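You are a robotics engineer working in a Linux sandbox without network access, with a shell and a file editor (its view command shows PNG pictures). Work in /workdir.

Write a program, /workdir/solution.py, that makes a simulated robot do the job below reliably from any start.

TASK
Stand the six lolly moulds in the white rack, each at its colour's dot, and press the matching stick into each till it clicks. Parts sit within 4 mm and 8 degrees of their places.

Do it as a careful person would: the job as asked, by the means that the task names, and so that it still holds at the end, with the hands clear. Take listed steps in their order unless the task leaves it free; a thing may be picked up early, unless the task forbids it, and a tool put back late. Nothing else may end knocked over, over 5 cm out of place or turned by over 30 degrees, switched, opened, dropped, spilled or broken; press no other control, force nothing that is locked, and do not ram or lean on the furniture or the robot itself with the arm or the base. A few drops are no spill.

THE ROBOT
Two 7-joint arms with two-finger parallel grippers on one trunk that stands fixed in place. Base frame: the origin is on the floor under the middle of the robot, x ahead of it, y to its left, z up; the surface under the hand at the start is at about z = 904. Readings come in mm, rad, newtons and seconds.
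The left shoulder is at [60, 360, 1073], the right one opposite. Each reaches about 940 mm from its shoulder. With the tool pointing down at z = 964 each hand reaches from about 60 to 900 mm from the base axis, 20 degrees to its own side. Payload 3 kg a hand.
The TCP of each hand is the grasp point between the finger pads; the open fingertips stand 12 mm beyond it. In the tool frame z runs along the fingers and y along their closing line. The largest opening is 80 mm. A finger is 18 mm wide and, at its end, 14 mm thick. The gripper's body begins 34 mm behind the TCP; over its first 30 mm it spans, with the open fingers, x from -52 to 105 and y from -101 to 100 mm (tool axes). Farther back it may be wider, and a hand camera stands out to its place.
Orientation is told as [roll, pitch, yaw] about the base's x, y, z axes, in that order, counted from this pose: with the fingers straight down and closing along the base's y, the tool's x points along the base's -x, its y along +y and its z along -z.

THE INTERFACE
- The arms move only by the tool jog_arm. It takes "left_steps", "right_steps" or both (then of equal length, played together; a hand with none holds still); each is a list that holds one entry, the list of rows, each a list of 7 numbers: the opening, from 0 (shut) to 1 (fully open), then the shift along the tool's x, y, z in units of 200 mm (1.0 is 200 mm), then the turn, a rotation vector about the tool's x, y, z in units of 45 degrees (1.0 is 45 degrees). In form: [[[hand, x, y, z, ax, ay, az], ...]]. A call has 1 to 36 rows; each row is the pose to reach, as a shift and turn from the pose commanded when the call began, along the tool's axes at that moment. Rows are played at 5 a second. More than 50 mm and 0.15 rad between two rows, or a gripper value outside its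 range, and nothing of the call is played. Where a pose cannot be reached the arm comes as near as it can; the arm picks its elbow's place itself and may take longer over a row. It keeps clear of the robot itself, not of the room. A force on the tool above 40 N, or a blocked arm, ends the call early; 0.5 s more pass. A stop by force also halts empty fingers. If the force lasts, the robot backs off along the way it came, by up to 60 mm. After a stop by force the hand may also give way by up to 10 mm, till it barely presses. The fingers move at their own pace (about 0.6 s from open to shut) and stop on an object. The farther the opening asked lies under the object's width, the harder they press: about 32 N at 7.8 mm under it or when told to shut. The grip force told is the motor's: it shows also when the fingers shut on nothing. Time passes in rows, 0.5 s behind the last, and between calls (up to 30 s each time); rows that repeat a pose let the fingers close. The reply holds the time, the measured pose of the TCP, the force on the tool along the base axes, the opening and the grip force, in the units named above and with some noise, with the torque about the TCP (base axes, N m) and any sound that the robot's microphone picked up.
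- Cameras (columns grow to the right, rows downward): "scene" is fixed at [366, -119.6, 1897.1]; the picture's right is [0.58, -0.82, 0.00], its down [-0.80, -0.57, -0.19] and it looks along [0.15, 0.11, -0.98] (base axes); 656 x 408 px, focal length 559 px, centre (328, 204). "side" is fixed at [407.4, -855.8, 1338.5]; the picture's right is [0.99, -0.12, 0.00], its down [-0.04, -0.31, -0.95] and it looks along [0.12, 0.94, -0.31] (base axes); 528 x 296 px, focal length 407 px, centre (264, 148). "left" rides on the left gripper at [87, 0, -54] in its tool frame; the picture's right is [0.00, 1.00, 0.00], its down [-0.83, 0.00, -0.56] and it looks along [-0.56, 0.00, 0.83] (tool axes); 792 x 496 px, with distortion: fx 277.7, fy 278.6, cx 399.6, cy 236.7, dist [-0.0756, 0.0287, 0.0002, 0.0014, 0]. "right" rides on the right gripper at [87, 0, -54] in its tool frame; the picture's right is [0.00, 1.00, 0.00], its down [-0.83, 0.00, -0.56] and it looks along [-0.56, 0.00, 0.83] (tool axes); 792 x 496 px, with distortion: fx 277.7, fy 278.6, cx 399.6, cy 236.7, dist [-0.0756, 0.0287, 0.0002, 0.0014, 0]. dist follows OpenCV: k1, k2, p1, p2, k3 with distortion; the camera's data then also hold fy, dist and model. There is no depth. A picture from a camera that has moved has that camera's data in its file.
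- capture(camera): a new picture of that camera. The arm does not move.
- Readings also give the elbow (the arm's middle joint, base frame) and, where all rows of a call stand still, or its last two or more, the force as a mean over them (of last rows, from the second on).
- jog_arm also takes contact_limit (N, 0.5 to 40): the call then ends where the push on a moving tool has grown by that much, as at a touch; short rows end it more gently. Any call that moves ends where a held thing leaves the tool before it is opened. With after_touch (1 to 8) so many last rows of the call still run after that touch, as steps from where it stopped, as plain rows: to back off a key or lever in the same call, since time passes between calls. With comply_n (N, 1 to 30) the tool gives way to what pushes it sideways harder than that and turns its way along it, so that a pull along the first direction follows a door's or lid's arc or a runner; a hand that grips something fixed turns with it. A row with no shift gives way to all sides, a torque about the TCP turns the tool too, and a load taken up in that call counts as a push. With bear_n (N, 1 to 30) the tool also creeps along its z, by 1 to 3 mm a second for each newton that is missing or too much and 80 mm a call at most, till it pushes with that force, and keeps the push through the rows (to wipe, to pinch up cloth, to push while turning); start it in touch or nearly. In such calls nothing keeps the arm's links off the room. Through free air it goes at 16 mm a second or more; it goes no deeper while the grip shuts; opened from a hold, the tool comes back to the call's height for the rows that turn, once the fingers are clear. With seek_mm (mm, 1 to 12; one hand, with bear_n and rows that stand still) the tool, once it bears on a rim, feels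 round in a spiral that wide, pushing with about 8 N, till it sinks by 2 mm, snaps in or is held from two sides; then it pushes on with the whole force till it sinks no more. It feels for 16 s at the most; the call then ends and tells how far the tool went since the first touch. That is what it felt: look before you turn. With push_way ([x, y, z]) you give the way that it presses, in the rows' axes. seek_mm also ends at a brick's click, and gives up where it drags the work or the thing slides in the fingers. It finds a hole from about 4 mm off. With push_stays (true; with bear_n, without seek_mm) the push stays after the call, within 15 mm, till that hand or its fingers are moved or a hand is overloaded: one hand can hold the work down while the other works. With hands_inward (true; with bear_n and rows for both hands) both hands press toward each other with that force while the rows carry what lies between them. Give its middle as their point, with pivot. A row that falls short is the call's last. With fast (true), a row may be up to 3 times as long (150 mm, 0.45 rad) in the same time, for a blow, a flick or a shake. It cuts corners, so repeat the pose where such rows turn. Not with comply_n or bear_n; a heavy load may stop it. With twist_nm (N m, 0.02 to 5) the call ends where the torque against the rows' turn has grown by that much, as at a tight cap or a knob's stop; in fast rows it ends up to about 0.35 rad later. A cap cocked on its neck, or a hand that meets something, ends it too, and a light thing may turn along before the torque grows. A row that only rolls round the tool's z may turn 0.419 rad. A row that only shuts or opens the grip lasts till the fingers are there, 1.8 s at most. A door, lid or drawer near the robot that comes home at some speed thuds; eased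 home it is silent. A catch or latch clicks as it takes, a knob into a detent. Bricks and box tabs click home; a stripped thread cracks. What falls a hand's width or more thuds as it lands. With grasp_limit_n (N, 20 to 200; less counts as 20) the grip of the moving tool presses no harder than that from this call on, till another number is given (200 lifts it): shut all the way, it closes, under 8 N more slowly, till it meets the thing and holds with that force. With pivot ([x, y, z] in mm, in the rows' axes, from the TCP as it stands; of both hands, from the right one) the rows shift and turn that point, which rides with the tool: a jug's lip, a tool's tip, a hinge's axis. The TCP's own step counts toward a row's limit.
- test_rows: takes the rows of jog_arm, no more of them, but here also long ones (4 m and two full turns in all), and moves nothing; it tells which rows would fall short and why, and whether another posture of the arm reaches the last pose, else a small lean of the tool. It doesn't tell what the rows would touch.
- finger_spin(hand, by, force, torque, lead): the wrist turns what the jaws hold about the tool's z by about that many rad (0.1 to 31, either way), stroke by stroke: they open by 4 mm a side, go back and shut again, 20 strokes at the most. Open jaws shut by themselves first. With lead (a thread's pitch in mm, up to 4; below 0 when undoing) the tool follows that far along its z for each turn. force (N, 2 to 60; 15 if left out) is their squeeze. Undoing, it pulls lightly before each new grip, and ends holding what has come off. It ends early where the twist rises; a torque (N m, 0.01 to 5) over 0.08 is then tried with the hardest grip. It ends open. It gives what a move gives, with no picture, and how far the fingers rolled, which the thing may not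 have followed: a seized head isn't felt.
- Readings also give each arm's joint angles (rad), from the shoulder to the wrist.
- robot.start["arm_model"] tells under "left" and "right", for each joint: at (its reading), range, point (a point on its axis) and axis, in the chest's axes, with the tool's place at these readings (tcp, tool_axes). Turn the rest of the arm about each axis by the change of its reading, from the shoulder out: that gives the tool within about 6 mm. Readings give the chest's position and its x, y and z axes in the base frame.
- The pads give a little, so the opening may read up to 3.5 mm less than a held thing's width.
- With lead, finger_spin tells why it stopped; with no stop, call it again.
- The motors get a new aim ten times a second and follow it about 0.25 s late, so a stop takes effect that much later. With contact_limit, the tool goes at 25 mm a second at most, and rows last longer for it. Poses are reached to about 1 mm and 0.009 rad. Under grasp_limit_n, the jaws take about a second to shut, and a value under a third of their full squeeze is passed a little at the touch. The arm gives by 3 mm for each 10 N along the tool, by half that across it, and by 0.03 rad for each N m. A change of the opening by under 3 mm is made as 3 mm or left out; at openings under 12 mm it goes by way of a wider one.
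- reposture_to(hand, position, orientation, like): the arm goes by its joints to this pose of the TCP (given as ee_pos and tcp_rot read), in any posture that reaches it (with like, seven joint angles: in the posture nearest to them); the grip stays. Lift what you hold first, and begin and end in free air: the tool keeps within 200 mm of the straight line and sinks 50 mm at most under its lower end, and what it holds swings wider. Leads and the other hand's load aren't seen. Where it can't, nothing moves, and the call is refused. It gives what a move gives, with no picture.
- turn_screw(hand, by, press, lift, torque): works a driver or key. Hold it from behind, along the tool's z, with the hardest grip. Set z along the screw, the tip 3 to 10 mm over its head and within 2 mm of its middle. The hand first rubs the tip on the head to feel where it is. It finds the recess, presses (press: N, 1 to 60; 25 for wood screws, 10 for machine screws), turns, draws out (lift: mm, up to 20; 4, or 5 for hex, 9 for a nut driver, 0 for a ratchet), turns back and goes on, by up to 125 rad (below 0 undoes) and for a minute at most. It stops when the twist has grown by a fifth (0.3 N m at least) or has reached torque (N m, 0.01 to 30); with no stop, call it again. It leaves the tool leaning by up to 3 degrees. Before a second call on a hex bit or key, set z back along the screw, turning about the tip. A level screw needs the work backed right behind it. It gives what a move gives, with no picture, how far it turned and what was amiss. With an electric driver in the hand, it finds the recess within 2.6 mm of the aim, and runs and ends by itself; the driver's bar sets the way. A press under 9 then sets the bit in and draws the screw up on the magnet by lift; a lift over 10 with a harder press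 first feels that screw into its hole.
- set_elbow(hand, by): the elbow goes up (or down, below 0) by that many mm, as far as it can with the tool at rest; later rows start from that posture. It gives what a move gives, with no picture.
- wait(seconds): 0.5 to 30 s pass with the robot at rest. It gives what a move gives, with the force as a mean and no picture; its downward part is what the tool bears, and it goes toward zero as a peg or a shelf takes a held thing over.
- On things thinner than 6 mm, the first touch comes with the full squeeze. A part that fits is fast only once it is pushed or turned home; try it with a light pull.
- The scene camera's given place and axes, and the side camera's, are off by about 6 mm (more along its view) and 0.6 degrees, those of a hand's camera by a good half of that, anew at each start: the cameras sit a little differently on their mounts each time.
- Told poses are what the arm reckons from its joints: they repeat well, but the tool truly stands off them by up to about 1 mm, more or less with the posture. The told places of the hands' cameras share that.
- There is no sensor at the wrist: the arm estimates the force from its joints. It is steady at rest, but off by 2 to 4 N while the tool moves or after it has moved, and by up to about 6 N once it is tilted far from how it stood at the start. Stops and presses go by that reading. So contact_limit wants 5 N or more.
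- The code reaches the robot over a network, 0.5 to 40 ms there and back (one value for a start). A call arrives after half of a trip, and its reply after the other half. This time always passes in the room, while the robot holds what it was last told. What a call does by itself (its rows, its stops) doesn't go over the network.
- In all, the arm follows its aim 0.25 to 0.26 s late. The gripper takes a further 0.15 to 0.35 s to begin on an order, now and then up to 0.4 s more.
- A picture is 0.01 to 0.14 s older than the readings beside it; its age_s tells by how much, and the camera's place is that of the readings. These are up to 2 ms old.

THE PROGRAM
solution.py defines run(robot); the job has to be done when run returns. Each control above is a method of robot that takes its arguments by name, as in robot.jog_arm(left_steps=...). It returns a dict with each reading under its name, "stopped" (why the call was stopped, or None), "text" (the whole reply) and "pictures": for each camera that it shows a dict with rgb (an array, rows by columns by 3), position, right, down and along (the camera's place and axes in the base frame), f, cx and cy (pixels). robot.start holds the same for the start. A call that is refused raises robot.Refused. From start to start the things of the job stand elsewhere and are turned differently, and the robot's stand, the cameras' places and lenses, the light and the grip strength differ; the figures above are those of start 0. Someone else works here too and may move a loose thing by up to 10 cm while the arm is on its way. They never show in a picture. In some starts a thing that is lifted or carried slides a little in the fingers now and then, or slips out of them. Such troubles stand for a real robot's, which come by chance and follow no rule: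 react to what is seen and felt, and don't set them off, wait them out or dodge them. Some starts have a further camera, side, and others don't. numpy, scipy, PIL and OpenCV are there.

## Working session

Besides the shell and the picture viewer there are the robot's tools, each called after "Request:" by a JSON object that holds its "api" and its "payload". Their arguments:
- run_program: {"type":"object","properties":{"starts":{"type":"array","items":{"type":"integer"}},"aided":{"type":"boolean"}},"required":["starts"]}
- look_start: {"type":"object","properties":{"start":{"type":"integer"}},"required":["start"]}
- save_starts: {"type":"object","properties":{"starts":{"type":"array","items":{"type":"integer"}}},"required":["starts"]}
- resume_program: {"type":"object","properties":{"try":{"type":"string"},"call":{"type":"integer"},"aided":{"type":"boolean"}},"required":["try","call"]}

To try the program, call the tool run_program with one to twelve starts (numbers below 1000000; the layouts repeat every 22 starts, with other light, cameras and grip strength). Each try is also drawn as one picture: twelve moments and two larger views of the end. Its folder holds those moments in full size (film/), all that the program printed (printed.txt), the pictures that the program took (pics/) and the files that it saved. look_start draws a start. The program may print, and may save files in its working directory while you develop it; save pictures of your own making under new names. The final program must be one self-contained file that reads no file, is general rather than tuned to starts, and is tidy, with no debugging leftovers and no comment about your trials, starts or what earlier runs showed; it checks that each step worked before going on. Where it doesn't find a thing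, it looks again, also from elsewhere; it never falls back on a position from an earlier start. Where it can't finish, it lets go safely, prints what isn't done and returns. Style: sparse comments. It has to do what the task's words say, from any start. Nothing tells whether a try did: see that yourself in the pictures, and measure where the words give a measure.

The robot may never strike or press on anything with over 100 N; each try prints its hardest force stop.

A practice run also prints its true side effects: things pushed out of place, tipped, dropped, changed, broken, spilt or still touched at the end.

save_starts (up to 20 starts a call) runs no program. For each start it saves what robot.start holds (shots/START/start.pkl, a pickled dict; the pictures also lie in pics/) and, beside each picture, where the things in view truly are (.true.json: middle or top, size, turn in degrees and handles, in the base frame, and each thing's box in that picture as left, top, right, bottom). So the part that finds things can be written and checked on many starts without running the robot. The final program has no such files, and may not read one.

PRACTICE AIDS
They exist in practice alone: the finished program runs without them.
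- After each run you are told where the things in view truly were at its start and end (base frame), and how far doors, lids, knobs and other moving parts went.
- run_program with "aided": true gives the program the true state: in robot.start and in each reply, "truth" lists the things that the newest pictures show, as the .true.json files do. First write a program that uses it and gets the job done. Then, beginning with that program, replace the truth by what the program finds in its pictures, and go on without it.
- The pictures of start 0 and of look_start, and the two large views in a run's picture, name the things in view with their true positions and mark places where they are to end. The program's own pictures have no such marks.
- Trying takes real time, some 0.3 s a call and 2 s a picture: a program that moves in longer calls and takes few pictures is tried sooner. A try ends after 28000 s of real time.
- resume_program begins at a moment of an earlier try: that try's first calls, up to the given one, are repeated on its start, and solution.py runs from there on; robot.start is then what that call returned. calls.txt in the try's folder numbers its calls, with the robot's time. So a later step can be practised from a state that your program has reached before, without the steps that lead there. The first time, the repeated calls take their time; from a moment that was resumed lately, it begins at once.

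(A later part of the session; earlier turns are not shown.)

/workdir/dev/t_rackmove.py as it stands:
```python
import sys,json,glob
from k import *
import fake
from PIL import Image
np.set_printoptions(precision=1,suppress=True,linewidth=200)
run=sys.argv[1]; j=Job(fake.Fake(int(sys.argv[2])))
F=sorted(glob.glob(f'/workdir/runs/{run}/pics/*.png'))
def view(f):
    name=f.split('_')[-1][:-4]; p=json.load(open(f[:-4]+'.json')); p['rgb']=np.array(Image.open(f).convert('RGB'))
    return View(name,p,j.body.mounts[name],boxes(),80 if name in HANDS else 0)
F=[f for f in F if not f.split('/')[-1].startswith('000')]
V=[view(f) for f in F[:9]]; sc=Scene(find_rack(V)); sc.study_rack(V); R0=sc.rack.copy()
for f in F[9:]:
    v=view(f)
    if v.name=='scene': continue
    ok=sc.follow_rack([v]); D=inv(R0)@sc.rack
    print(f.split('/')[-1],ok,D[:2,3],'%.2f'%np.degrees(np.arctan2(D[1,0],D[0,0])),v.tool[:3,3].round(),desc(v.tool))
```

Request:
{"api": "run_program", "payload": {"starts": [2041,2042,2043,2044,2045,2046,2047,2048], "aided": false}}

```text
start 2041: the program ran to its end; ended at 573 s after 256 calls; force stops 0; side effects: none; picture: runs/040_start2041/film.png
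truly, at the start (base frame, mm): red lolly mould middle [763.0, -22.0, 954.0], turned -90.0 degrees; orange lolly mould middle [771.0, -207.0, 944.0], turned 148.0 degrees; yellow lolly mould middle [833.0, 178.0, 914.0], turned 98.0 degrees; green lolly mould middle [763.0, -76.0, 954.0], turned -90.0 degrees; blue lolly mould middle [763.0, 32.0, 954.0], turned -90.0 degrees; purple lolly mould middle [719.0, 47.0, 954.0], turned -92.0 degrees; red lolly stick middle [534.0, -76.0, 965.0], turned -90.0 degrees; orange lolly stick middle [627.0, 221.0, 919.0], turned 71.0 degrees; yellow lolly stick middle [494.0, -177.0, 951.0], turned -106.0 degrees; green lolly stick middle [379.0, 212.0, 919.0], turned 85.0 degrees; blue lolly stick middle [534.0, -22.0, 965.0], turned -90.0 degrees; purple lolly stick middle [534.0, 32.0, 965.0], turned -90.0 degrees; toaster browning dial middle [552.0, 300.0, 942.0], turned to 100.0 degrees (shut 0.0, open 250.0); toaster lever middle [661.0, 330.0, 1030.0], slid to -0.0 (shut 0.0, open 76.0); kitchen scale tare button middle [519.0, -376.0, 923.0], slid to -0.0 (shut 0.0, open 2.0); kitchen scale middle [610.0, -330.0, 913.0], turned -96.0 degrees
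truly, at the end (base frame, mm): red lolly mould middle [654.0, 139.0, 961.0], turned -90.0 degrees; orange lolly mould middle [654.0, 85.0, 961.0], turned -90.0 degrees; yellow lolly mould middle [655.0, 32.0, 961.0], turned 90.0 degrees; green lolly mould middle [655.0, -22.0, 961.0], turned 90.0 degrees; blue lolly mould middle [655.0, -76.0, 961.0], turned -91.0 degrees; purple lolly mould middle [655.0, -130.0, 961.0], turned -90.0 degrees; red lolly stick middle [654.0, 139.0, 998.0], turned -91.0 degrees; orange lolly stick middle [654.0, 85.0, 998.0], turned 90.0 degrees; yellow lolly stick middle [654.0, 32.0, 998.0], turned -90.0 degrees; green lolly stick middle [655.0, -21.0, 998.0], turned 90.0 degrees; blue lolly stick middle [655.0, -76.0, 998.0], turned -90.0 degrees; purple lolly stick middle [655.0, -130.0, 998.0], turned -90.0 degrees; kitchen scale tare button middle [519.0, -376.0, 923.0], slid to -0.0 (shut 0.0, open 2.0); mug middle [555.0, -500.0, 951.0], turned -110.0 degrees; toaster cancel button middle [555.0, 360.0, 942.0], slid to -0.0 (shut 0.0, open 2.0); toaster browning dial middle [552.0, 300.0, 942.0], turned to 100.0 degrees (shut 0.0, open 250.0)
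truly, parts that move: toaster browning dial turns from 0 (shut) to 250 (open) degrees: 100 at the start, 100 to 100 on the way, 100 at the end; toaster lever slides from 0 (shut) to 76 (open) mm: -0 at the start, -0 to -0 on the way, -0 at the end; kitchen scale tare button slides from 0 (shut) to 2 (open) mm: -0 at the start, -0 to -0 on the way, -0 at the end; dial turns from 0 (shut) to 355 (open) degrees: 0 at the start, 0 to 0 on the way, 0 at the end; toaster cancel button slides from 0 (shut) to 2 (open) mm: -0 at the start, -0 to -0 on the way, -0 at the end; kettle lid turns from 0 (shut) to 82 (open) degrees: -0 at the start, -0 to -0 on the way, -0 at the end; kettle switch turns from 0 (shut) to 14 (open) degrees: 0 at the start, 0 to 0 on the way, 0 at the end
All six moulds stand in the rack with their sticks in.

start 2042: the program ran to its end; ended at 527 s after 261 calls; force stops 0; side effects: none; picture: runs/040_start2042/film.png
truly, at the start (base frame, mm): red lolly mould middle [763.0, -122.0, 954.0], turned -90.0 degrees; orange lolly mould middle [673.0, -293.0, 944.0], turned -179.0 degrees; yellow lolly mould middle [763.0, 40.0, 954.0], turned -90.0 degrees; green lolly mould middle [763.0, -176.0, 954.0], turned -90.0 degrees; blue lolly mould middle [763.0, -68.0, 954.0], turned -90.0 degrees; purple lolly mould middle [763.0, -14.0, 954.0], turned -90.0 degrees; red lolly stick middle [580.0, -174.0, 929.0], turned -162.0 degrees; orange lolly stick middle [522.0, 101.0, 951.0], turned -141.0 degrees; yellow lolly stick middle [534.0, -230.0, 965.0], turned -90.0 degrees; green lolly stick middle [534.0, -14.0, 965.0], turned -90.0 degrees; blue lolly stick middle [534.0, -122.0, 965.0], turned -90.0 degrees;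 purple lolly stick middle [534.0, -68.0, 965.0], turned -90.0 degrees; toaster lever middle [661.0, 230.0, 1030.0], slid to -0.0 (shut 0.0, open 76.0); toaster middle [692.0, 230.0, 999.0], turned -90.0 degrees; toaster browning dial middle [552.0, 200.0, 942.0], turned to 100.0 degrees (shut 0.0, open 250.0); toaster cancel button middle [555.0, 260.0, 942.0], slid to -0.0 (shut 0.0, open 2.0)
truly, at the end (base frame, mm): red lolly mould middle [654.0, 40.0, 961.0], turned -90.0 degrees; orange lolly mould middle [654.0, -14.0, 961.0], turned 89.0 degrees; yellow lolly mould middle [655.0, -67.0, 961.0], turned -90.0 degrees; green lolly mould middle [655.0, -122.0, 961.0], turned 90.0 degrees; blue lolly mould middle [654.0, -176.0, 961.0], turned -90.0 degrees; purple lolly mould middle [654.0, -229.0, 961.0], turned -90.0 degrees; red lolly stick middle [653.0, 39.0, 998.0], turned 90.0 degrees; orange lolly stick middle [654.0, -15.0, 998.0], turned -90.0 degrees; yellow lolly stick middle [655.0, -67.0, 998.0], turned -90.0 degrees; green lolly stick middle [655.0, -122.0, 998.0], turned -90.0 degrees; blue lolly stick middle [654.0, -176.0, 998.0], turned -90.0 degrees; purple lolly stick middle [654.0, -230.0, 998.0], turned -90.0 degrees; kitchen scale tare button middle [519.0, -476.0, 923.0], slid to -0.0 (shut 0.0, open 2.0); kettle switch middle [574.0, 452.0, 942.0], turned to 0.0 degrees (shut 0.0, open 14.0); kettle lid middle [671.0, 504.0, 1119.0], turned to -0.0 degrees (shut 0.0, open 82.0); mug middle [555.0, -600.0, 951.0], turned -110.0 degrees
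truly, parts that move: toaster lever slides from 0 (shut) to 76 (open) mm: -0 at the start, -0 to -0 on the way, -0 at the end; toaster browning dial turns from 0 (shut) to 250 (open) degrees: 100 at the start, 100 to 100 on the way, 100 at the end; toaster cancel button slides from 0 (shut) to 2 (open) mm: -0 at the start, -0 to -0 on the way, -0 at the end; kitchen scale tare button slides from 0 (shut) to 2 (open) mm: -0 at the start, -0 to -0 on the way, -0 at the end; kettle switch turns from 0 (shut) to 14 (open) degrees: 0 at the start, 0 to 0 on the way, 0 at the end; kettle lid turns from 0 (shut) to 82 (open) degrees: -0 at the start, -0 to -0 on the way, -0 at the end; dial turns from 0 (shut) to 355 (open) degrees: 0 at the start, 0 to 0 on the way, 0 at the end
Looking again, since there is no free way with the yellow mould.
All six moulds stand in the rack with their sticks in.

start 2043: the program ran to its end; ended at 914 s after 365 calls; force stops 0; side effects: none; picture: runs/040_start2043/film.png
truly, at the start (base frame, mm): red lolly mould middle [773.0, -106.0, 954.0], turned 77.0 degrees; orange lolly mould middle [816.0, -340.0, 914.0], turned -159.0 degrees; yellow lolly mould middle [821.0, 118.0, 943.0], turned -7.0 degrees; green lolly mould middle [813.0, -176.0, 954.0], turned -90.0 degrees; blue lolly mould middle [813.0, -68.0, 954.0], turned -90.0 degrees; purple lolly mould middle [813.0, -14.0, 954.0], turned -90.0 degrees; red lolly stick middle [584.0, -176.0, 965.0], turned -90.0 degrees; orange lolly stick middle [595.0, 103.0, 951.0], turned -52.0 degrees; yellow lolly stick middle [610.0, -302.0, 924.0], turned -90.0 degrees; green lolly stick middle [629.0, 7.0, 929.0], turned 173.0 degrees; blue lolly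 stick middle [584.0, -122.0, 965.0], turned -90.0 degrees; purple lolly stick middle [584.0, -68.0, 965.0], turned -90.0 degrees; toaster lever middle [711.0, 230.0, 1030.0], slid to -0.0 (shut 0.0, open 76.0); toaster browning dial middle [602.0, 200.0, 942.0], turned to 100.0 degrees (shut 0.0, open 250.0); kitchen scale tare button middle [569.0, -476.0, 923.0], slid to -0.0 (shut 0.0, open 2.0); kitchen scale middle [660.0, -430.0, 913.0], turned -96.0 degrees
truly, at the end (base frame, mm): red lolly mould middle [704.0, 38.0, 961.0], turned 90.0 degrees; orange lolly mould middle [703.0, -16.0, 961.0], turned 90.0 degrees; yellow lolly mould middle [704.0, -69.0, 961.0], turned 90.0 degrees; green lolly mould middle [704.0, -124.0, 961.0], turned 90.0 degrees; blue lolly mould middle [704.0, -176.0, 961.0], turned 90.0 degrees; purple lolly mould middle [704.0, -231.0, 961.0], turned 90.0 degrees; red lolly stick middle [704.0, 37.0, 998.0], turned -90.0 degrees; orange lolly stick middle [703.0, -17.0, 998.0], turned -90.0 degrees; yellow lolly stick middle [704.0, -69.0, 998.0], turned 90.0 degrees; green lolly stick middle [704.0, -123.0, 998.0], turned 90.0 degrees; blue lolly stick middle [704.0, -176.0, 998.0], turned -90.0 degrees; purple lolly stick middle [704.0, -231.0, 998.0], turned -90.0 degrees; kitchen scale tare button middle [569.0, -476.0, 923.0], slid to -0.0 (shut 0.0, open 2.0); kettle switch middle [623.0, 453.0, 942.0], turned to 0.0 degrees (shut 0.0, open 14.0); kettle lid middle [721.0, 505.0, 1119.0], turned to -0.0 degrees (shut 0.0, open 82.0); mug middle [605.0, -600.0, 951.0], turned -110.0 degrees
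truly, parts that move: toaster lever slides from 0 (shut) to 76 (open) mm: -0 at the start, -0 to -0 on the way, -0 at the end; toaster browning dial turns from 0 (shut) to 250 (open) degrees: 100 at the start, 100 to 100 on the way, 100 at the end; kitchen scale tare button slides from 0 (shut) to 2 (open) mm: -0 at the start, -0 to -0 on the way, -0 at the end; toaster cancel button slides from 0 (shut) to 2 (open) mm: -0 at the start, -0 to -0 on the way, -0 at the end; kettle switch turns from 0 (shut) to 14 (open) degrees: 0 at the start, 0 to 0 on the way, 0 at the end; kettle lid turns from 0 (shut) to 82 (open) degrees: -0 at the start, -0 to -0 on the way, -0 at the end; dial turns from 0 (shut) to 355 (open) degrees: 0 at the start, 0 to 0 on the way, 0 at the end
Looking again, since the right hand has lost its load.
Looking again, since the right hand has lost its load.
All six moulds stand in the rack with their sticks in.

start 2044: the program ran to its end; ended at 660 s after 307 calls; force stops 0; side effects: none; picture: runs/040_start2044/film.png
truly, at the start (base frame, mm): red lolly mould middle [763.0, -72.0, 954.0], turned -90.0 degrees; orange lolly mould middle [774.0, -290.0, 914.0], turned 169.0 degrees; yellow lolly mould middle [763.0, 90.0, 954.0], turned -90.0 degrees; green lolly mould middle [729.0, -160.0, 954.0], turned -83.0 degrees; blue lolly mould middle [763.0, -18.0, 954.0], turned -90.0 degrees; purple lolly mould middle [763.0, 36.0, 954.0], turned -90.0 degrees; red lolly stick middle [534.0, -126.0, 965.0], turned -90.0 degrees; orange lolly stick middle [500.0, 95.0, 951.0], turned 87.0 degrees; yellow lolly stick middle [460.0, -346.0, 927.0], turned 70.0 degrees; green lolly stick middle [534.0, 36.0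, 965.0], turned -90.0 degrees; blue lolly stick middle [339.0, -16.0, 919.0], turned 48.0 degrees; purple lolly stick middle [586.0, -44.0, 929.0], turned -12.0 degrees; toaster lever middle [661.0, 280.0, 1030.0], slid to -0.0 (shut 0.0, open 76.0); kitchen scale middle [610.0, -380.0, 913.0], turned -96.0 degrees; kitchen scale tare button middle [519.0, -426.0, 923.0], slid to -0.0 (shut 0.0, open 2.0); toaster browning dial middle [552.0, 250.0, 942.0], turned to 100.0 degrees (shut 0.0, open 250.0)
truly, at the end (base frame, mm): red lolly mould middle [653.0, 90.0, 961.0], turned 90.0 degrees; orange lolly mould middle [654.0, 37.0, 961.0], turned -90.0 degrees; yellow lolly mould middle [653.0, -18.0, 961.0], turned -90.0 degrees; green lolly mould middle [654.0, -72.0, 961.0], turned -90.0 degrees; blue lolly mould middle [653.0, -125.0, 961.0], turned -90.0 degrees; purple lolly mould middle [655.0, -179.0, 961.0], turned -90.0 degrees; red lolly stick middle [653.0, 90.0, 998.0], turned -90.0 degrees; orange lolly stick middle [654.0, 38.0, 998.0], turned 90.0 degrees; yellow lolly stick middle [653.0, -18.0, 998.0], turned -90.0 degrees; green lolly stick middle [654.0, -71.0, 998.0], turned -89.0 degrees; blue lolly stick middle [653.0, -125.0, 998.0], turned 90.0 degrees; purple lolly stick middle [655.0, -180.0, 998.0], turned 90.0 degrees; kitchen scale tare button middle [519.0, -426.0, 923.0], slid to -0.0 (shut 0.0, open 2.0); mug middle [555.0, -550.0, 951.0], turned -110.0 degrees; kettle switch middle [574.0, 502.0, 942.0], turned to 0.0 degrees (shut 0.0, open 14.0); toaster cancel button middle [555.0, 310.0, 942.0], slid to -0.0 (shut 0.0, open 2.0)
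truly, parts that move: toaster lever slides from 0 (shut) to 76 (open) mm: -0 at the start, -0 to -0 on the way, -0 at the end; kitchen scale tare button slides from 0 (shut) to 2 (open) mm: -0 at the start, -0 to -0 on the way, -0 at the end; toaster browning dial turns from 0 (shut) to 250 (open) degrees: 100 at the start, 100 to 100 on the way, 100 at the end; toaster cancel button slides from 0 (shut) to 2 (open) mm: -0 at the start, -0 to -0 on the way, -0 at the end; dial turns from 0 (shut) to 355 (open) degrees: 0 at the start, 0 to 0 on the way, 0 at the end; kettle switch turns from 0 (shut) to 14 (open) degrees: 0 at the start, 0 to 0 on the way, 0 at the end; kettle lid turns from 0 (shut) to 82 (open) degrees: -0 at the start, -0 to -0 on the way, -0 at the end
Looking again, since the red mould jams.
All six moulds stand in the rack with their sticks in.

start 2045: the program ran to its end; ended at 592 s after 267 calls; force stops 0; side effects: none; picture: runs/040_start2045/film.png
truly, at the start (base frame, mm): red lolly mould middle [713.0, -72.0, 954.0], turned -90.0 degrees; orange lolly mould middle [699.0, -291.0, 914.0], turned -175.0 degrees; yellow lolly mould middle [754.0, 51.0, 944.0], turned -108.0 degrees; green lolly mould middle [713.0, -126.0, 954.0], turned -90.0 degrees; blue lolly mould middle [713.0, -18.0, 954.0], turned -90.0 degrees; purple lolly mould middle [713.0, 36.0, 954.0], turned -90.0 degrees; red lolly stick middle [484.0, -126.0, 965.0], turned -90.0 degrees; orange lolly stick middle [379.0, 260.0, 927.0], turned -42.0 degrees; yellow lolly stick middle [272.0, -220.0, 927.0], turned -156.0 degrees; green lolly stick middle [484.0, 36.0, 965.0], turned -90.0 degrees; blue lolly stick middle [484.0,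 -72.0, 965.0], turned -90.0 degrees; purple lolly stick middle [484.0, -18.0, 965.0], turned -90.0 degrees; kitchen scale middle [560.0, -380.0, 913.0], turned -96.0 degrees; toaster lever middle [611.0, 280.0, 1030.0], slid to -0.0 (shut 0.0, open 76.0); kitchen scale tare button middle [469.0, -426.0, 923.0], slid to -0.0 (shut 0.0, open 2.0); toaster browning dial middle [502.0, 250.0, 942.0], turned to 100.0 degrees (shut 0.0, open 250.0)
truly, at the end (base frame, mm): red lolly mould middle [605.0, 89.0, 961.0], turned -91.0 degrees; orange lolly mould middle [606.0, 35.0, 961.0], turned -90.0 degrees; yellow lolly mould middle [604.0, -18.0, 961.0], turned -90.0 degrees; green lolly mould middle [605.0, -73.0, 961.0], turned 90.0 degrees; blue lolly mould middle [604.0, -126.0, 961.0], turned -90.0 degrees; purple lolly mould middle [604.0, -180.0, 961.0], turned -90.0 degrees; red lolly stick middle [605.0, 89.0, 998.0], turned -91.0 degrees; orange lolly stick middle [606.0, 34.0, 998.0], turned 90.0 degrees; yellow lolly stick middle [604.0, -19.0, 998.0], turned 89.0 degrees; green lolly stick middle [605.0, -73.0, 998.0], turned -90.0 degrees; blue lolly stick middle [604.0, -127.0, 998.0], turned -90.0 degrees; purple lolly stick middle [604.0, -180.0, 998.0], turned -90.0 degrees; kitchen scale tare button middle [469.0, -426.0, 923.0], slid to -0.0 (shut 0.0, open 2.0); kettle lid middle [621.0, 555.0, 1119.0], turned to -0.0 degrees (shut 0.0, open 82.0); kettle switch middle [523.0, 503.0, 942.0], turned to 0.0 degrees (shut 0.0, open 14.0); mug middle [505.0, -550.0, 951.0], turned -110.0 degrees
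truly, parts that move: toaster lever slides from 0 (shut) to 76 (open) mm: -0 at the start, -0 to -0 on the way, -0 at the end; kitchen scale tare button slides from 0 (shut) to 2 (open) mm: -0 at the start, -0 to -0 on the way, -0 at the end; toaster browning dial turns from 0 (shut) to 250 (open) degrees: 100 at the start, 100 to 100 on the way, 100 at the end; dial turns from 0 (shut) to 355 (open) degrees: 0 at the start, 0 to 0 on the way, 0 at the end; kettle lid turns from 0 (shut) to 82 (open) degrees: -0 at the start, -0 to -0 on the way, -0 at the end; kettle switch turns from 0 (shut) to 14 (open) degrees: 0 at the start, 0 to 0 on the way, 0 at the end; toaster cancel button slides from 0 (shut) to 2 (open) mm: -0 at the start, -0 to -0 on the way, -0 at the end
All six moulds stand in the rack with their sticks in.

start 2046: the program ran to its end; ended at 568 s after 261 calls; force stops 0; side effects: none; picture: runs/040_start2046/film.png
truly, at the start (base frame, mm): red lolly mould middle [713.0, -72.0, 954.0], turned -90.0 degrees; orange lolly mould middle [646.0, -247.0, 944.0], turned 146.0 degrees; yellow lolly mould middle [807.0, 76.0, 914.0], turned 103.0 degrees; green lolly mould middle [713.0, -126.0, 954.0], turned -90.0 degrees; blue lolly mould middle [713.0, -18.0, 954.0], turned -90.0 degrees; purple lolly mould middle [676.0, 48.0, 954.0], turned -66.0 degrees; red lolly stick middle [532.0, -149.0, 929.0], turned 15.0 degrees; orange lolly stick middle [531.0, 120.0, 929.0], turned 1.0 degrees; yellow lolly stick middle [447.0, -196.0, 951.0], turned -90.0 degrees; green lolly stick middle [484.0, 36.0, 965.0], turned -90.0 degrees; blue lolly stick middle [484.0, -72.0, 965.0], turned -90.0 degrees; purple lolly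 stick middle [484.0, -18.0, 965.0], turned -90.0 degrees; toaster lever middle [611.0, 280.0, 1030.0], slid to -0.0 (shut 0.0, open 76.0); toaster middle [642.0, 280.0, 999.0], turned -90.0 degrees; toaster browning dial middle [502.0, 250.0, 942.0], turned to 100.0 degrees (shut 0.0, open 250.0); toaster cancel button middle [505.0, 310.0, 942.0], slid to -0.0 (shut 0.0, open 2.0)
truly, at the end (base frame, mm): red lolly mould middle [604.0, 89.0, 961.0], turned -90.0 degrees; orange lolly mould middle [605.0, 34.0, 961.0], turned -90.0 degrees; yellow lolly mould middle [605.0, -19.0, 961.0], turned -90.0 degrees; green lolly mould middle [604.0, -73.0, 961.0], turned -90.0 degrees; blue lolly mould middle [604.0, -127.0, 961.0], turned -90.0 degrees; purple lolly mould middle [604.0, -181.0, 961.0], turned -90.0 degrees; red lolly stick middle [604.0, 89.0, 999.0], turned 89.0 degrees; orange lolly stick middle [605.0, 34.0, 998.0], turned 89.0 degrees; yellow lolly stick middle [604.0, -18.0, 999.0], turned -90.0 degrees; green lolly stick middle [604.0, -73.0, 998.0], turned -90.0 degrees; blue lolly stick middle [604.0, -126.0, 998.0], turned -90.0 degrees; purple lolly stick middle [604.0, -180.0, 998.0], turned -90.0 degrees; kitchen scale tare button middle [469.0, -426.0, 923.0], slid to -0.0 (shut 0.0, open 2.0); kettle lid middle [621.0, 555.0, 1119.0], turned to -0.0 degrees (shut 0.0, open 82.0); mug middle [505.0, -550.0, 951.0], turned -110.0 degrees; kettle switch middle [523.0, 503.0, 942.0], turned to 0.0 degrees (shut 0.0, open 14.0)
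truly, parts that move: toaster lever slides from 0 (shut) to 76 (open) mm: -0 at the start, -0 to -0 on the way, -0 at the end; toaster browning dial turns from 0 (shut) to 250 (open) degrees: 100 at the start, 100 to 100 on the way, 100 at the end; toaster cancel button slides from 0 (shut) to 2 (open) mm: -0 at the start, -0 to -0 on the way, -0 at the end; dial turns from 0 (shut) to 355 (open) degrees: 0 at the start, 0 to 0 on the way, 0 at the end; kitchen scale tare button slides from 0 (shut) to 2 (open) mm: -0 at the start, -0 to -0 on the way, -0 at the end; kettle lid turns from 0 (shut) to 82 (open) degrees: -0 at the start, -0 to -0 on the way, -0 at the end; kettle switch turns from 0 (shut) to 14 (open) degrees: 0 at the start, 0 to 0 on the way, 0 at the end
All six moulds stand in the rack with their sticks in.

start 2047: the program ran to its end; ended at 706 s after 308 calls; force stops 0; side effects: none; picture: runs/040_start2047/film.png
truly, at the start (base frame, mm): red lolly mould middle [763.0, -122.0, 954.0], turned -90.0 degrees; orange lolly mould middle [770.0, -336.0, 914.0], turned -1.0 degrees; yellow lolly mould middle [830.0, 114.0, 914.0], turned -42.0 degrees; green lolly mould middle [763.0, -176.0, 954.0], turned -90.0 degrees; blue lolly mould middle [763.0, -68.0, 954.0], turned -90.0 degrees; purple lolly mould middle [723.0, -1.0, 954.0], turned -79.0 degrees; red lolly stick middle [534.0, -176.0, 965.0], turned -90.0 degrees; orange lolly stick middle [538.0, 121.0, 927.0], turned -159.0 degrees; yellow lolly stick middle [534.0, -230.0, 965.0], turned -90.0 degrees; green lolly stick middle [534.0, -14.0, 965.0], turned -90.0 degrees; blue lolly stick middle [534.0, -122.0, 965.0], turned -90.0 degrees; purple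 lolly stick middle [534.0, -68.0, 965.0], turned -90.0 degrees; toaster lever middle [661.0, 230.0, 1030.0], slid to -0.0 (shut 0.0, open 76.0); toaster middle [692.0, 230.0, 999.0], turned -90.0 degrees; kitchen scale tare button middle [519.0, -476.0, 923.0], slid to -0.0 (shut 0.0, open 2.0); kitchen scale middle [610.0, -430.0, 913.0], turned -96.0 degrees
truly, at the end (base frame, mm): red lolly mould middle [655.0, 40.0, 961.0], turned -90.0 degrees; orange lolly mould middle [654.0, -14.0, 961.0], turned -90.0 degrees; yellow lolly mould middle [654.0, -69.0, 961.0], turned -90.0 degrees; green lolly mould middle [654.0, -121.0, 961.0], turned 90.0 degrees; blue lolly mould middle [654.0, -176.0, 961.0], turned -89.0 degrees; purple lolly mould middle [655.0, -229.0, 961.0], turned -90.0 degrees; red lolly stick middle [654.0, 40.0, 998.0], turned -90.0 degrees; orange lolly stick middle [654.0, -15.0, 998.0], turned 90.0 degrees; yellow lolly stick middle [654.0, -69.0, 998.0], turned -90.0 degrees; green lolly stick middle [654.0, -121.0, 998.0], turned -90.0 degrees; blue lolly stick middle [654.0, -177.0, 999.0], turned -89.0 degrees; purple lolly stick middle [655.0, -228.0, 998.0], turned -90.0 degrees; kitchen scale tare button middle [519.0, -476.0, 923.0], slid to -0.0 (shut 0.0, open 2.0); kettle switch middle [573.0, 453.0, 942.0], turned to 0.0 degrees (shut 0.0, open 14.0); kettle lid middle [671.0, 505.0, 1119.0], turned to -0.0 degrees (shut 0.0, open 82.0); mug middle [555.0, -600.0, 951.0], turned -110.0 degrees
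truly, parts that move: toaster lever slides from 0 (shut) to 76 (open) mm: -0 at the start, -0 to -0 on the way, -0 at the end; kitchen scale tare button slides from 0 (shut) to 2 (open) mm: -0 at the start, -0 to -0 on the way, -0 at the end; toaster browning dial turns from 0 (shut) to 250 (open) degrees: 100 at the start, 100 to 100 on the way, 100 at the end; toaster cancel button slides from 0 (shut) to 2 (open) mm: -0 at the start, -0 to -0 on the way, -0 at the end; kettle switch turns from 0 (shut) to 14 (open) degrees: 0 at the start, 0 to 0 on the way, 0 at the end; kettle lid turns from 0 (shut) to 82 (open) degrees: -0 at the start, -0 to -0 on the way, -0 at the end; dial turns from 0 (shut) to 355 (open) degrees: 0 at the start, 0 to 0 on the way, 0 at the end
All six moulds stand in the rack with their sticks in.

start 2048: the program ran to its end; ended at 573 s after 252 calls; force stops 0; side effects: none; picture: runs/040_start2048/film.png
truly, at the start (base frame, mm): red lolly mould middle [713.0, -72.0, 954.0], turned -90.0 degrees; orange lolly mould middle [713.0, -180.0, 954.0], turned -90.0 degrees; yellow lolly mould middle [713.0, 90.0, 954.0], turned -90.0 degrees; green lolly mould middle [713.0, -126.0, 954.0], turned -90.0 degrees; blue lolly mould middle [713.0, -18.0, 954.0], turned -90.0 degrees; purple lolly mould middle [713.0, 36.0, 954.0], turned -90.0 degrees; red lolly stick middle [525.0, -126.0, 929.0], turned -174.0 degrees; orange lolly stick middle [522.0, 123.0, 929.0], turned -123.0 degrees; yellow lolly stick middle [441.0, -196.0, 951.0], turned -165.0 degrees; green lolly stick middle [528.0, 37.0, 929.0], turned 176.0 degrees; blue lolly stick middle [484.0, -72.0, 965.0], turned -90.0 degrees; purple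 lolly stick middle [484.0, -18.0, 965.0], turned -90.0 degrees; toaster lever middle [611.0, 280.0, 1030.0], slid to -0.0 (shut 0.0, open 76.0); toaster middle [642.0, 280.0, 999.0], turned -90.0 degrees; toaster browning dial middle [502.0, 250.0, 942.0], turned to 100.0 degrees (shut 0.0, open 250.0); toaster cancel button middle [505.0, 310.0, 942.0], slid to -0.0 (shut 0.0, open 2.0)
truly, at the end (base frame, mm): red lolly mould middle [602.0, 94.0, 961.0], turned -90.0 degrees; orange lolly mould middle [601.0, 39.0, 961.0], turned -90.0 degrees; yellow lolly mould middle [602.0, -14.0, 961.0], turned -90.0 degrees; green lolly mould middle [602.0, -68.0, 961.0], turned -90.0 degrees; blue lolly mould middle [603.0, -122.0, 961.0], turned -90.0 degrees; purple lolly mould middle [602.0, -177.0, 961.0], turned -89.0 degrees; red lolly stick middle [601.0, 93.0, 998.0], turned 90.0 degrees; orange lolly stick middle [601.0, 39.0, 998.0], turned 90.0 degrees; yellow lolly stick middle [602.0, -14.0, 998.0], turned -90.0 degrees; green lolly stick middle [602.0, -69.0, 998.0], turned 90.0 degrees; blue lolly stick middle [602.0, -122.0, 998.0], turned -90.0 degrees; purple lolly stick middle [602.0, -178.0, 998.0], turned -89.0 degrees; kitchen scale tare button middle [469.0, -426.0, 923.0], slid to -0.0 (shut 0.0, open 2.0); mug middle [505.0, -550.0, 951.0], turned -110.0 degrees; kettle lid middle [621.0, 555.0, 1119.0], turned to -0.0 degrees (shut 0.0, open 82.0); kettle switch middle [523.0, 503.0, 942.0], turned to 0.0 degrees (shut 0.0, open 14.0)
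truly, parts that move: toaster lever slides from 0 (shut) to 76 (open) mm: -0 at the start, -0 to -0 on the way, -0 at the end; toaster browning dial turns from 0 (shut) to 250 (open) degrees: 100 at the start, 100 to 100 on the way, 100 at the end; toaster cancel button slides from 0 (shut) to 2 (open) mm: -0 at the start, -0 to -0 on the way, -0 at the end; dial turns from 0 (shut) to 355 (open) degrees: 0 at the start, 0 to 0 on the way, 0 at the end; kitchen scale tare button slides from 0 (shut) to 2 (open) mm: -0 at the start, -0 to -0 on the way, -0 at the end; kettle lid turns from 0 (shut) to 82 (open) degrees: -0 at the start, -0 to -0 on the way, -0 at the end; kettle switch turns from 0 (shut) to 14 (open) degrees: 0 at the start, 0 to 0 on the way, 0 at the end
All six moulds stand in the rack with their sticks in.
```

```bash
cd /workdir; cmp solution.py /tmp/final_v4.py && cmp solution.py runs/040_start2048/solution.py && echo "same file as tried"; grep -n "open(\|pickle\|truth\|note(\|#D" solution.py | wc -l; cat runs/03[89]_*/printed.txt runs/040_*/printed.txt | sort | uniq -c; grep -l "lost its load" runs/03[89]_*/printed.txt runs/040_*/printed.txt; cd dev; OMP_NUM_THREADS=1 python t_rackmove.py 040_start2048 2 | awk 'NR<=10{print} {l[NR]=$0} END{print "..."; for(i=NR-3;i<=NR;i++) print l[i]}'
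```

```text
same file as tried
0
     23 All six moulds stand in the rack with their sticks in.
      2 Looking again, since the left hand has lost its load.
      1 Looking again, since the red mould jams.
      6 Looking again, since the right hand has lost its load.
      1 Looking again, since the yellow mould is hard to make out.
      1 Looking again, since there is no free way with the orange mould.
      1 Looking again, since there is no free way with the yellow mould.
runs/038_start2051/printed.txt
runs/039_start2034/printed.txt
runs/039_start2037/printed.txt
runs/040_start2043/printed.txt
031_left.png True [0. 0.] 0.00 [ 500.  162. 1081.] tilt 15 yaw 58
036_left.png True [0. 0.] 0.00 [ 501.  161. 1079.] tilt 15 yaw 57
039_left.png True [0. 0.] 0.00 [ 314. -139.  975.] tilt 14 yaw -11
046_right.png True [0. 0.] 0.00 [ 713.  -17. 1025.] tilt 0 yaw 88
052_right.png True [-0.6  0.2] 0.02 [ 713.  -16. 1081.] tilt 0 yaw 90
055_right.png True [-0.4  0.4] 0.07 [ 603. -127. 1063.] tilt 0 yaw 90
063_left.png True [-0.4  0.4] 0.07 [ 712.   33. 1028.] tilt 15 yaw -91
068_left.png True [-0.3 -1.1] -0.01 [ 713.   35. 1081.] tilt 15 yaw -90
071_left.png True [-0.6 -1. ] -0.11 [ 604. -178. 1086.] tilt 15 yaw -90
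077_left.png True [0.6 0.6] -0.16 [ 713.   87. 1022.] tilt 15 yaw -93
...
279_right.png True [-1.5  3.4] 0.20 [ 398. -172. 1153.] tilt 17 yaw -3
281_right.png True [-1.5  3.6] 0.27 [ 593. -132. 1120.] tilt 0 yaw -55
284_right.png True [-1.5  3.6] 0.35 [ 700. -143. 1109.] tilt 0 yaw 12
286_right.png True [-1.5  3.6] 0.35 [ 667. -184. 1116.] tilt 0 yaw 81
```

View /workdir/runs/040_start2048/film.png

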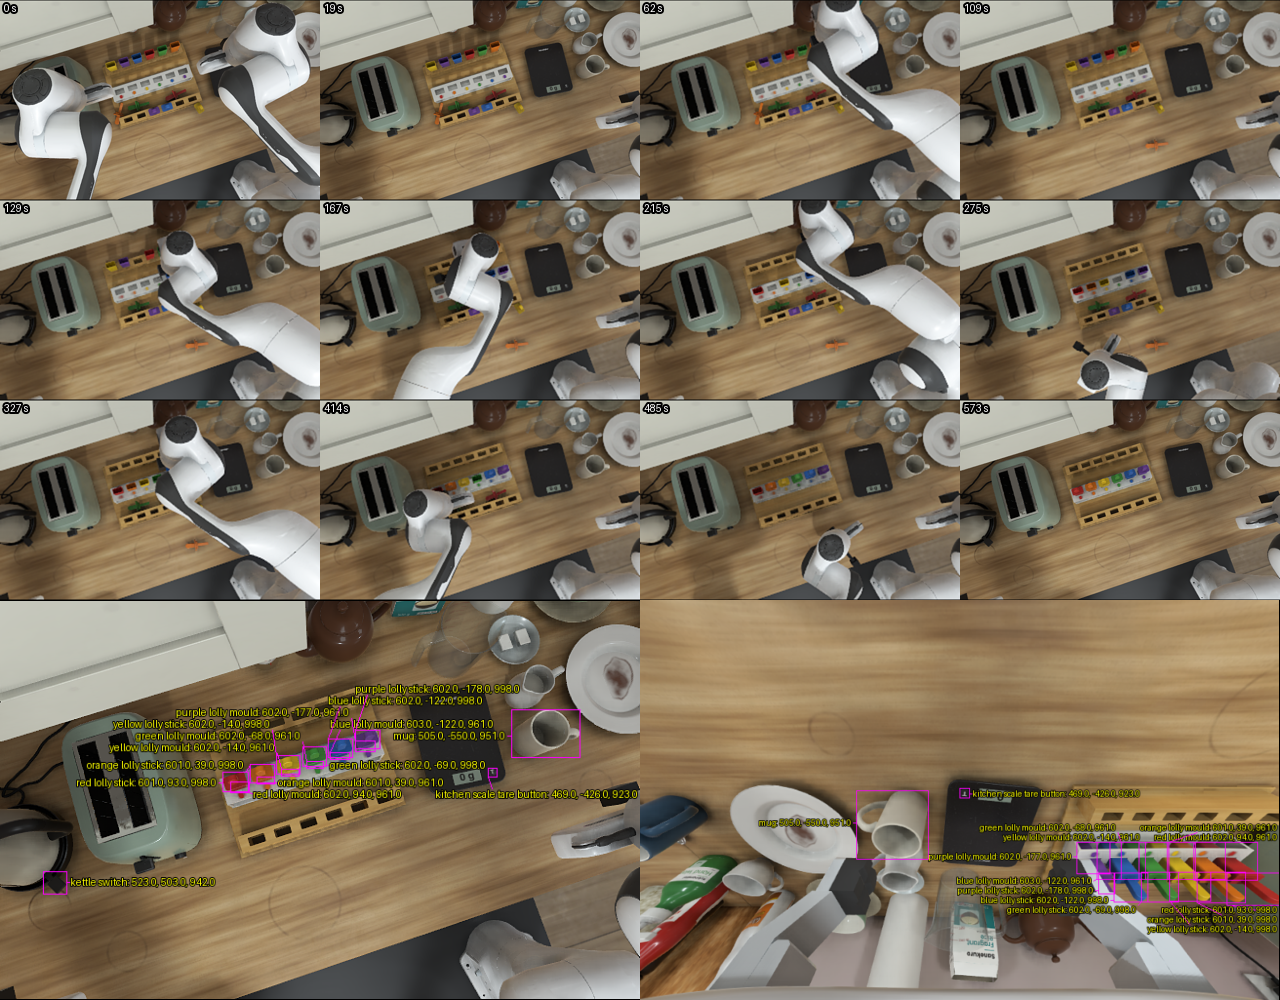

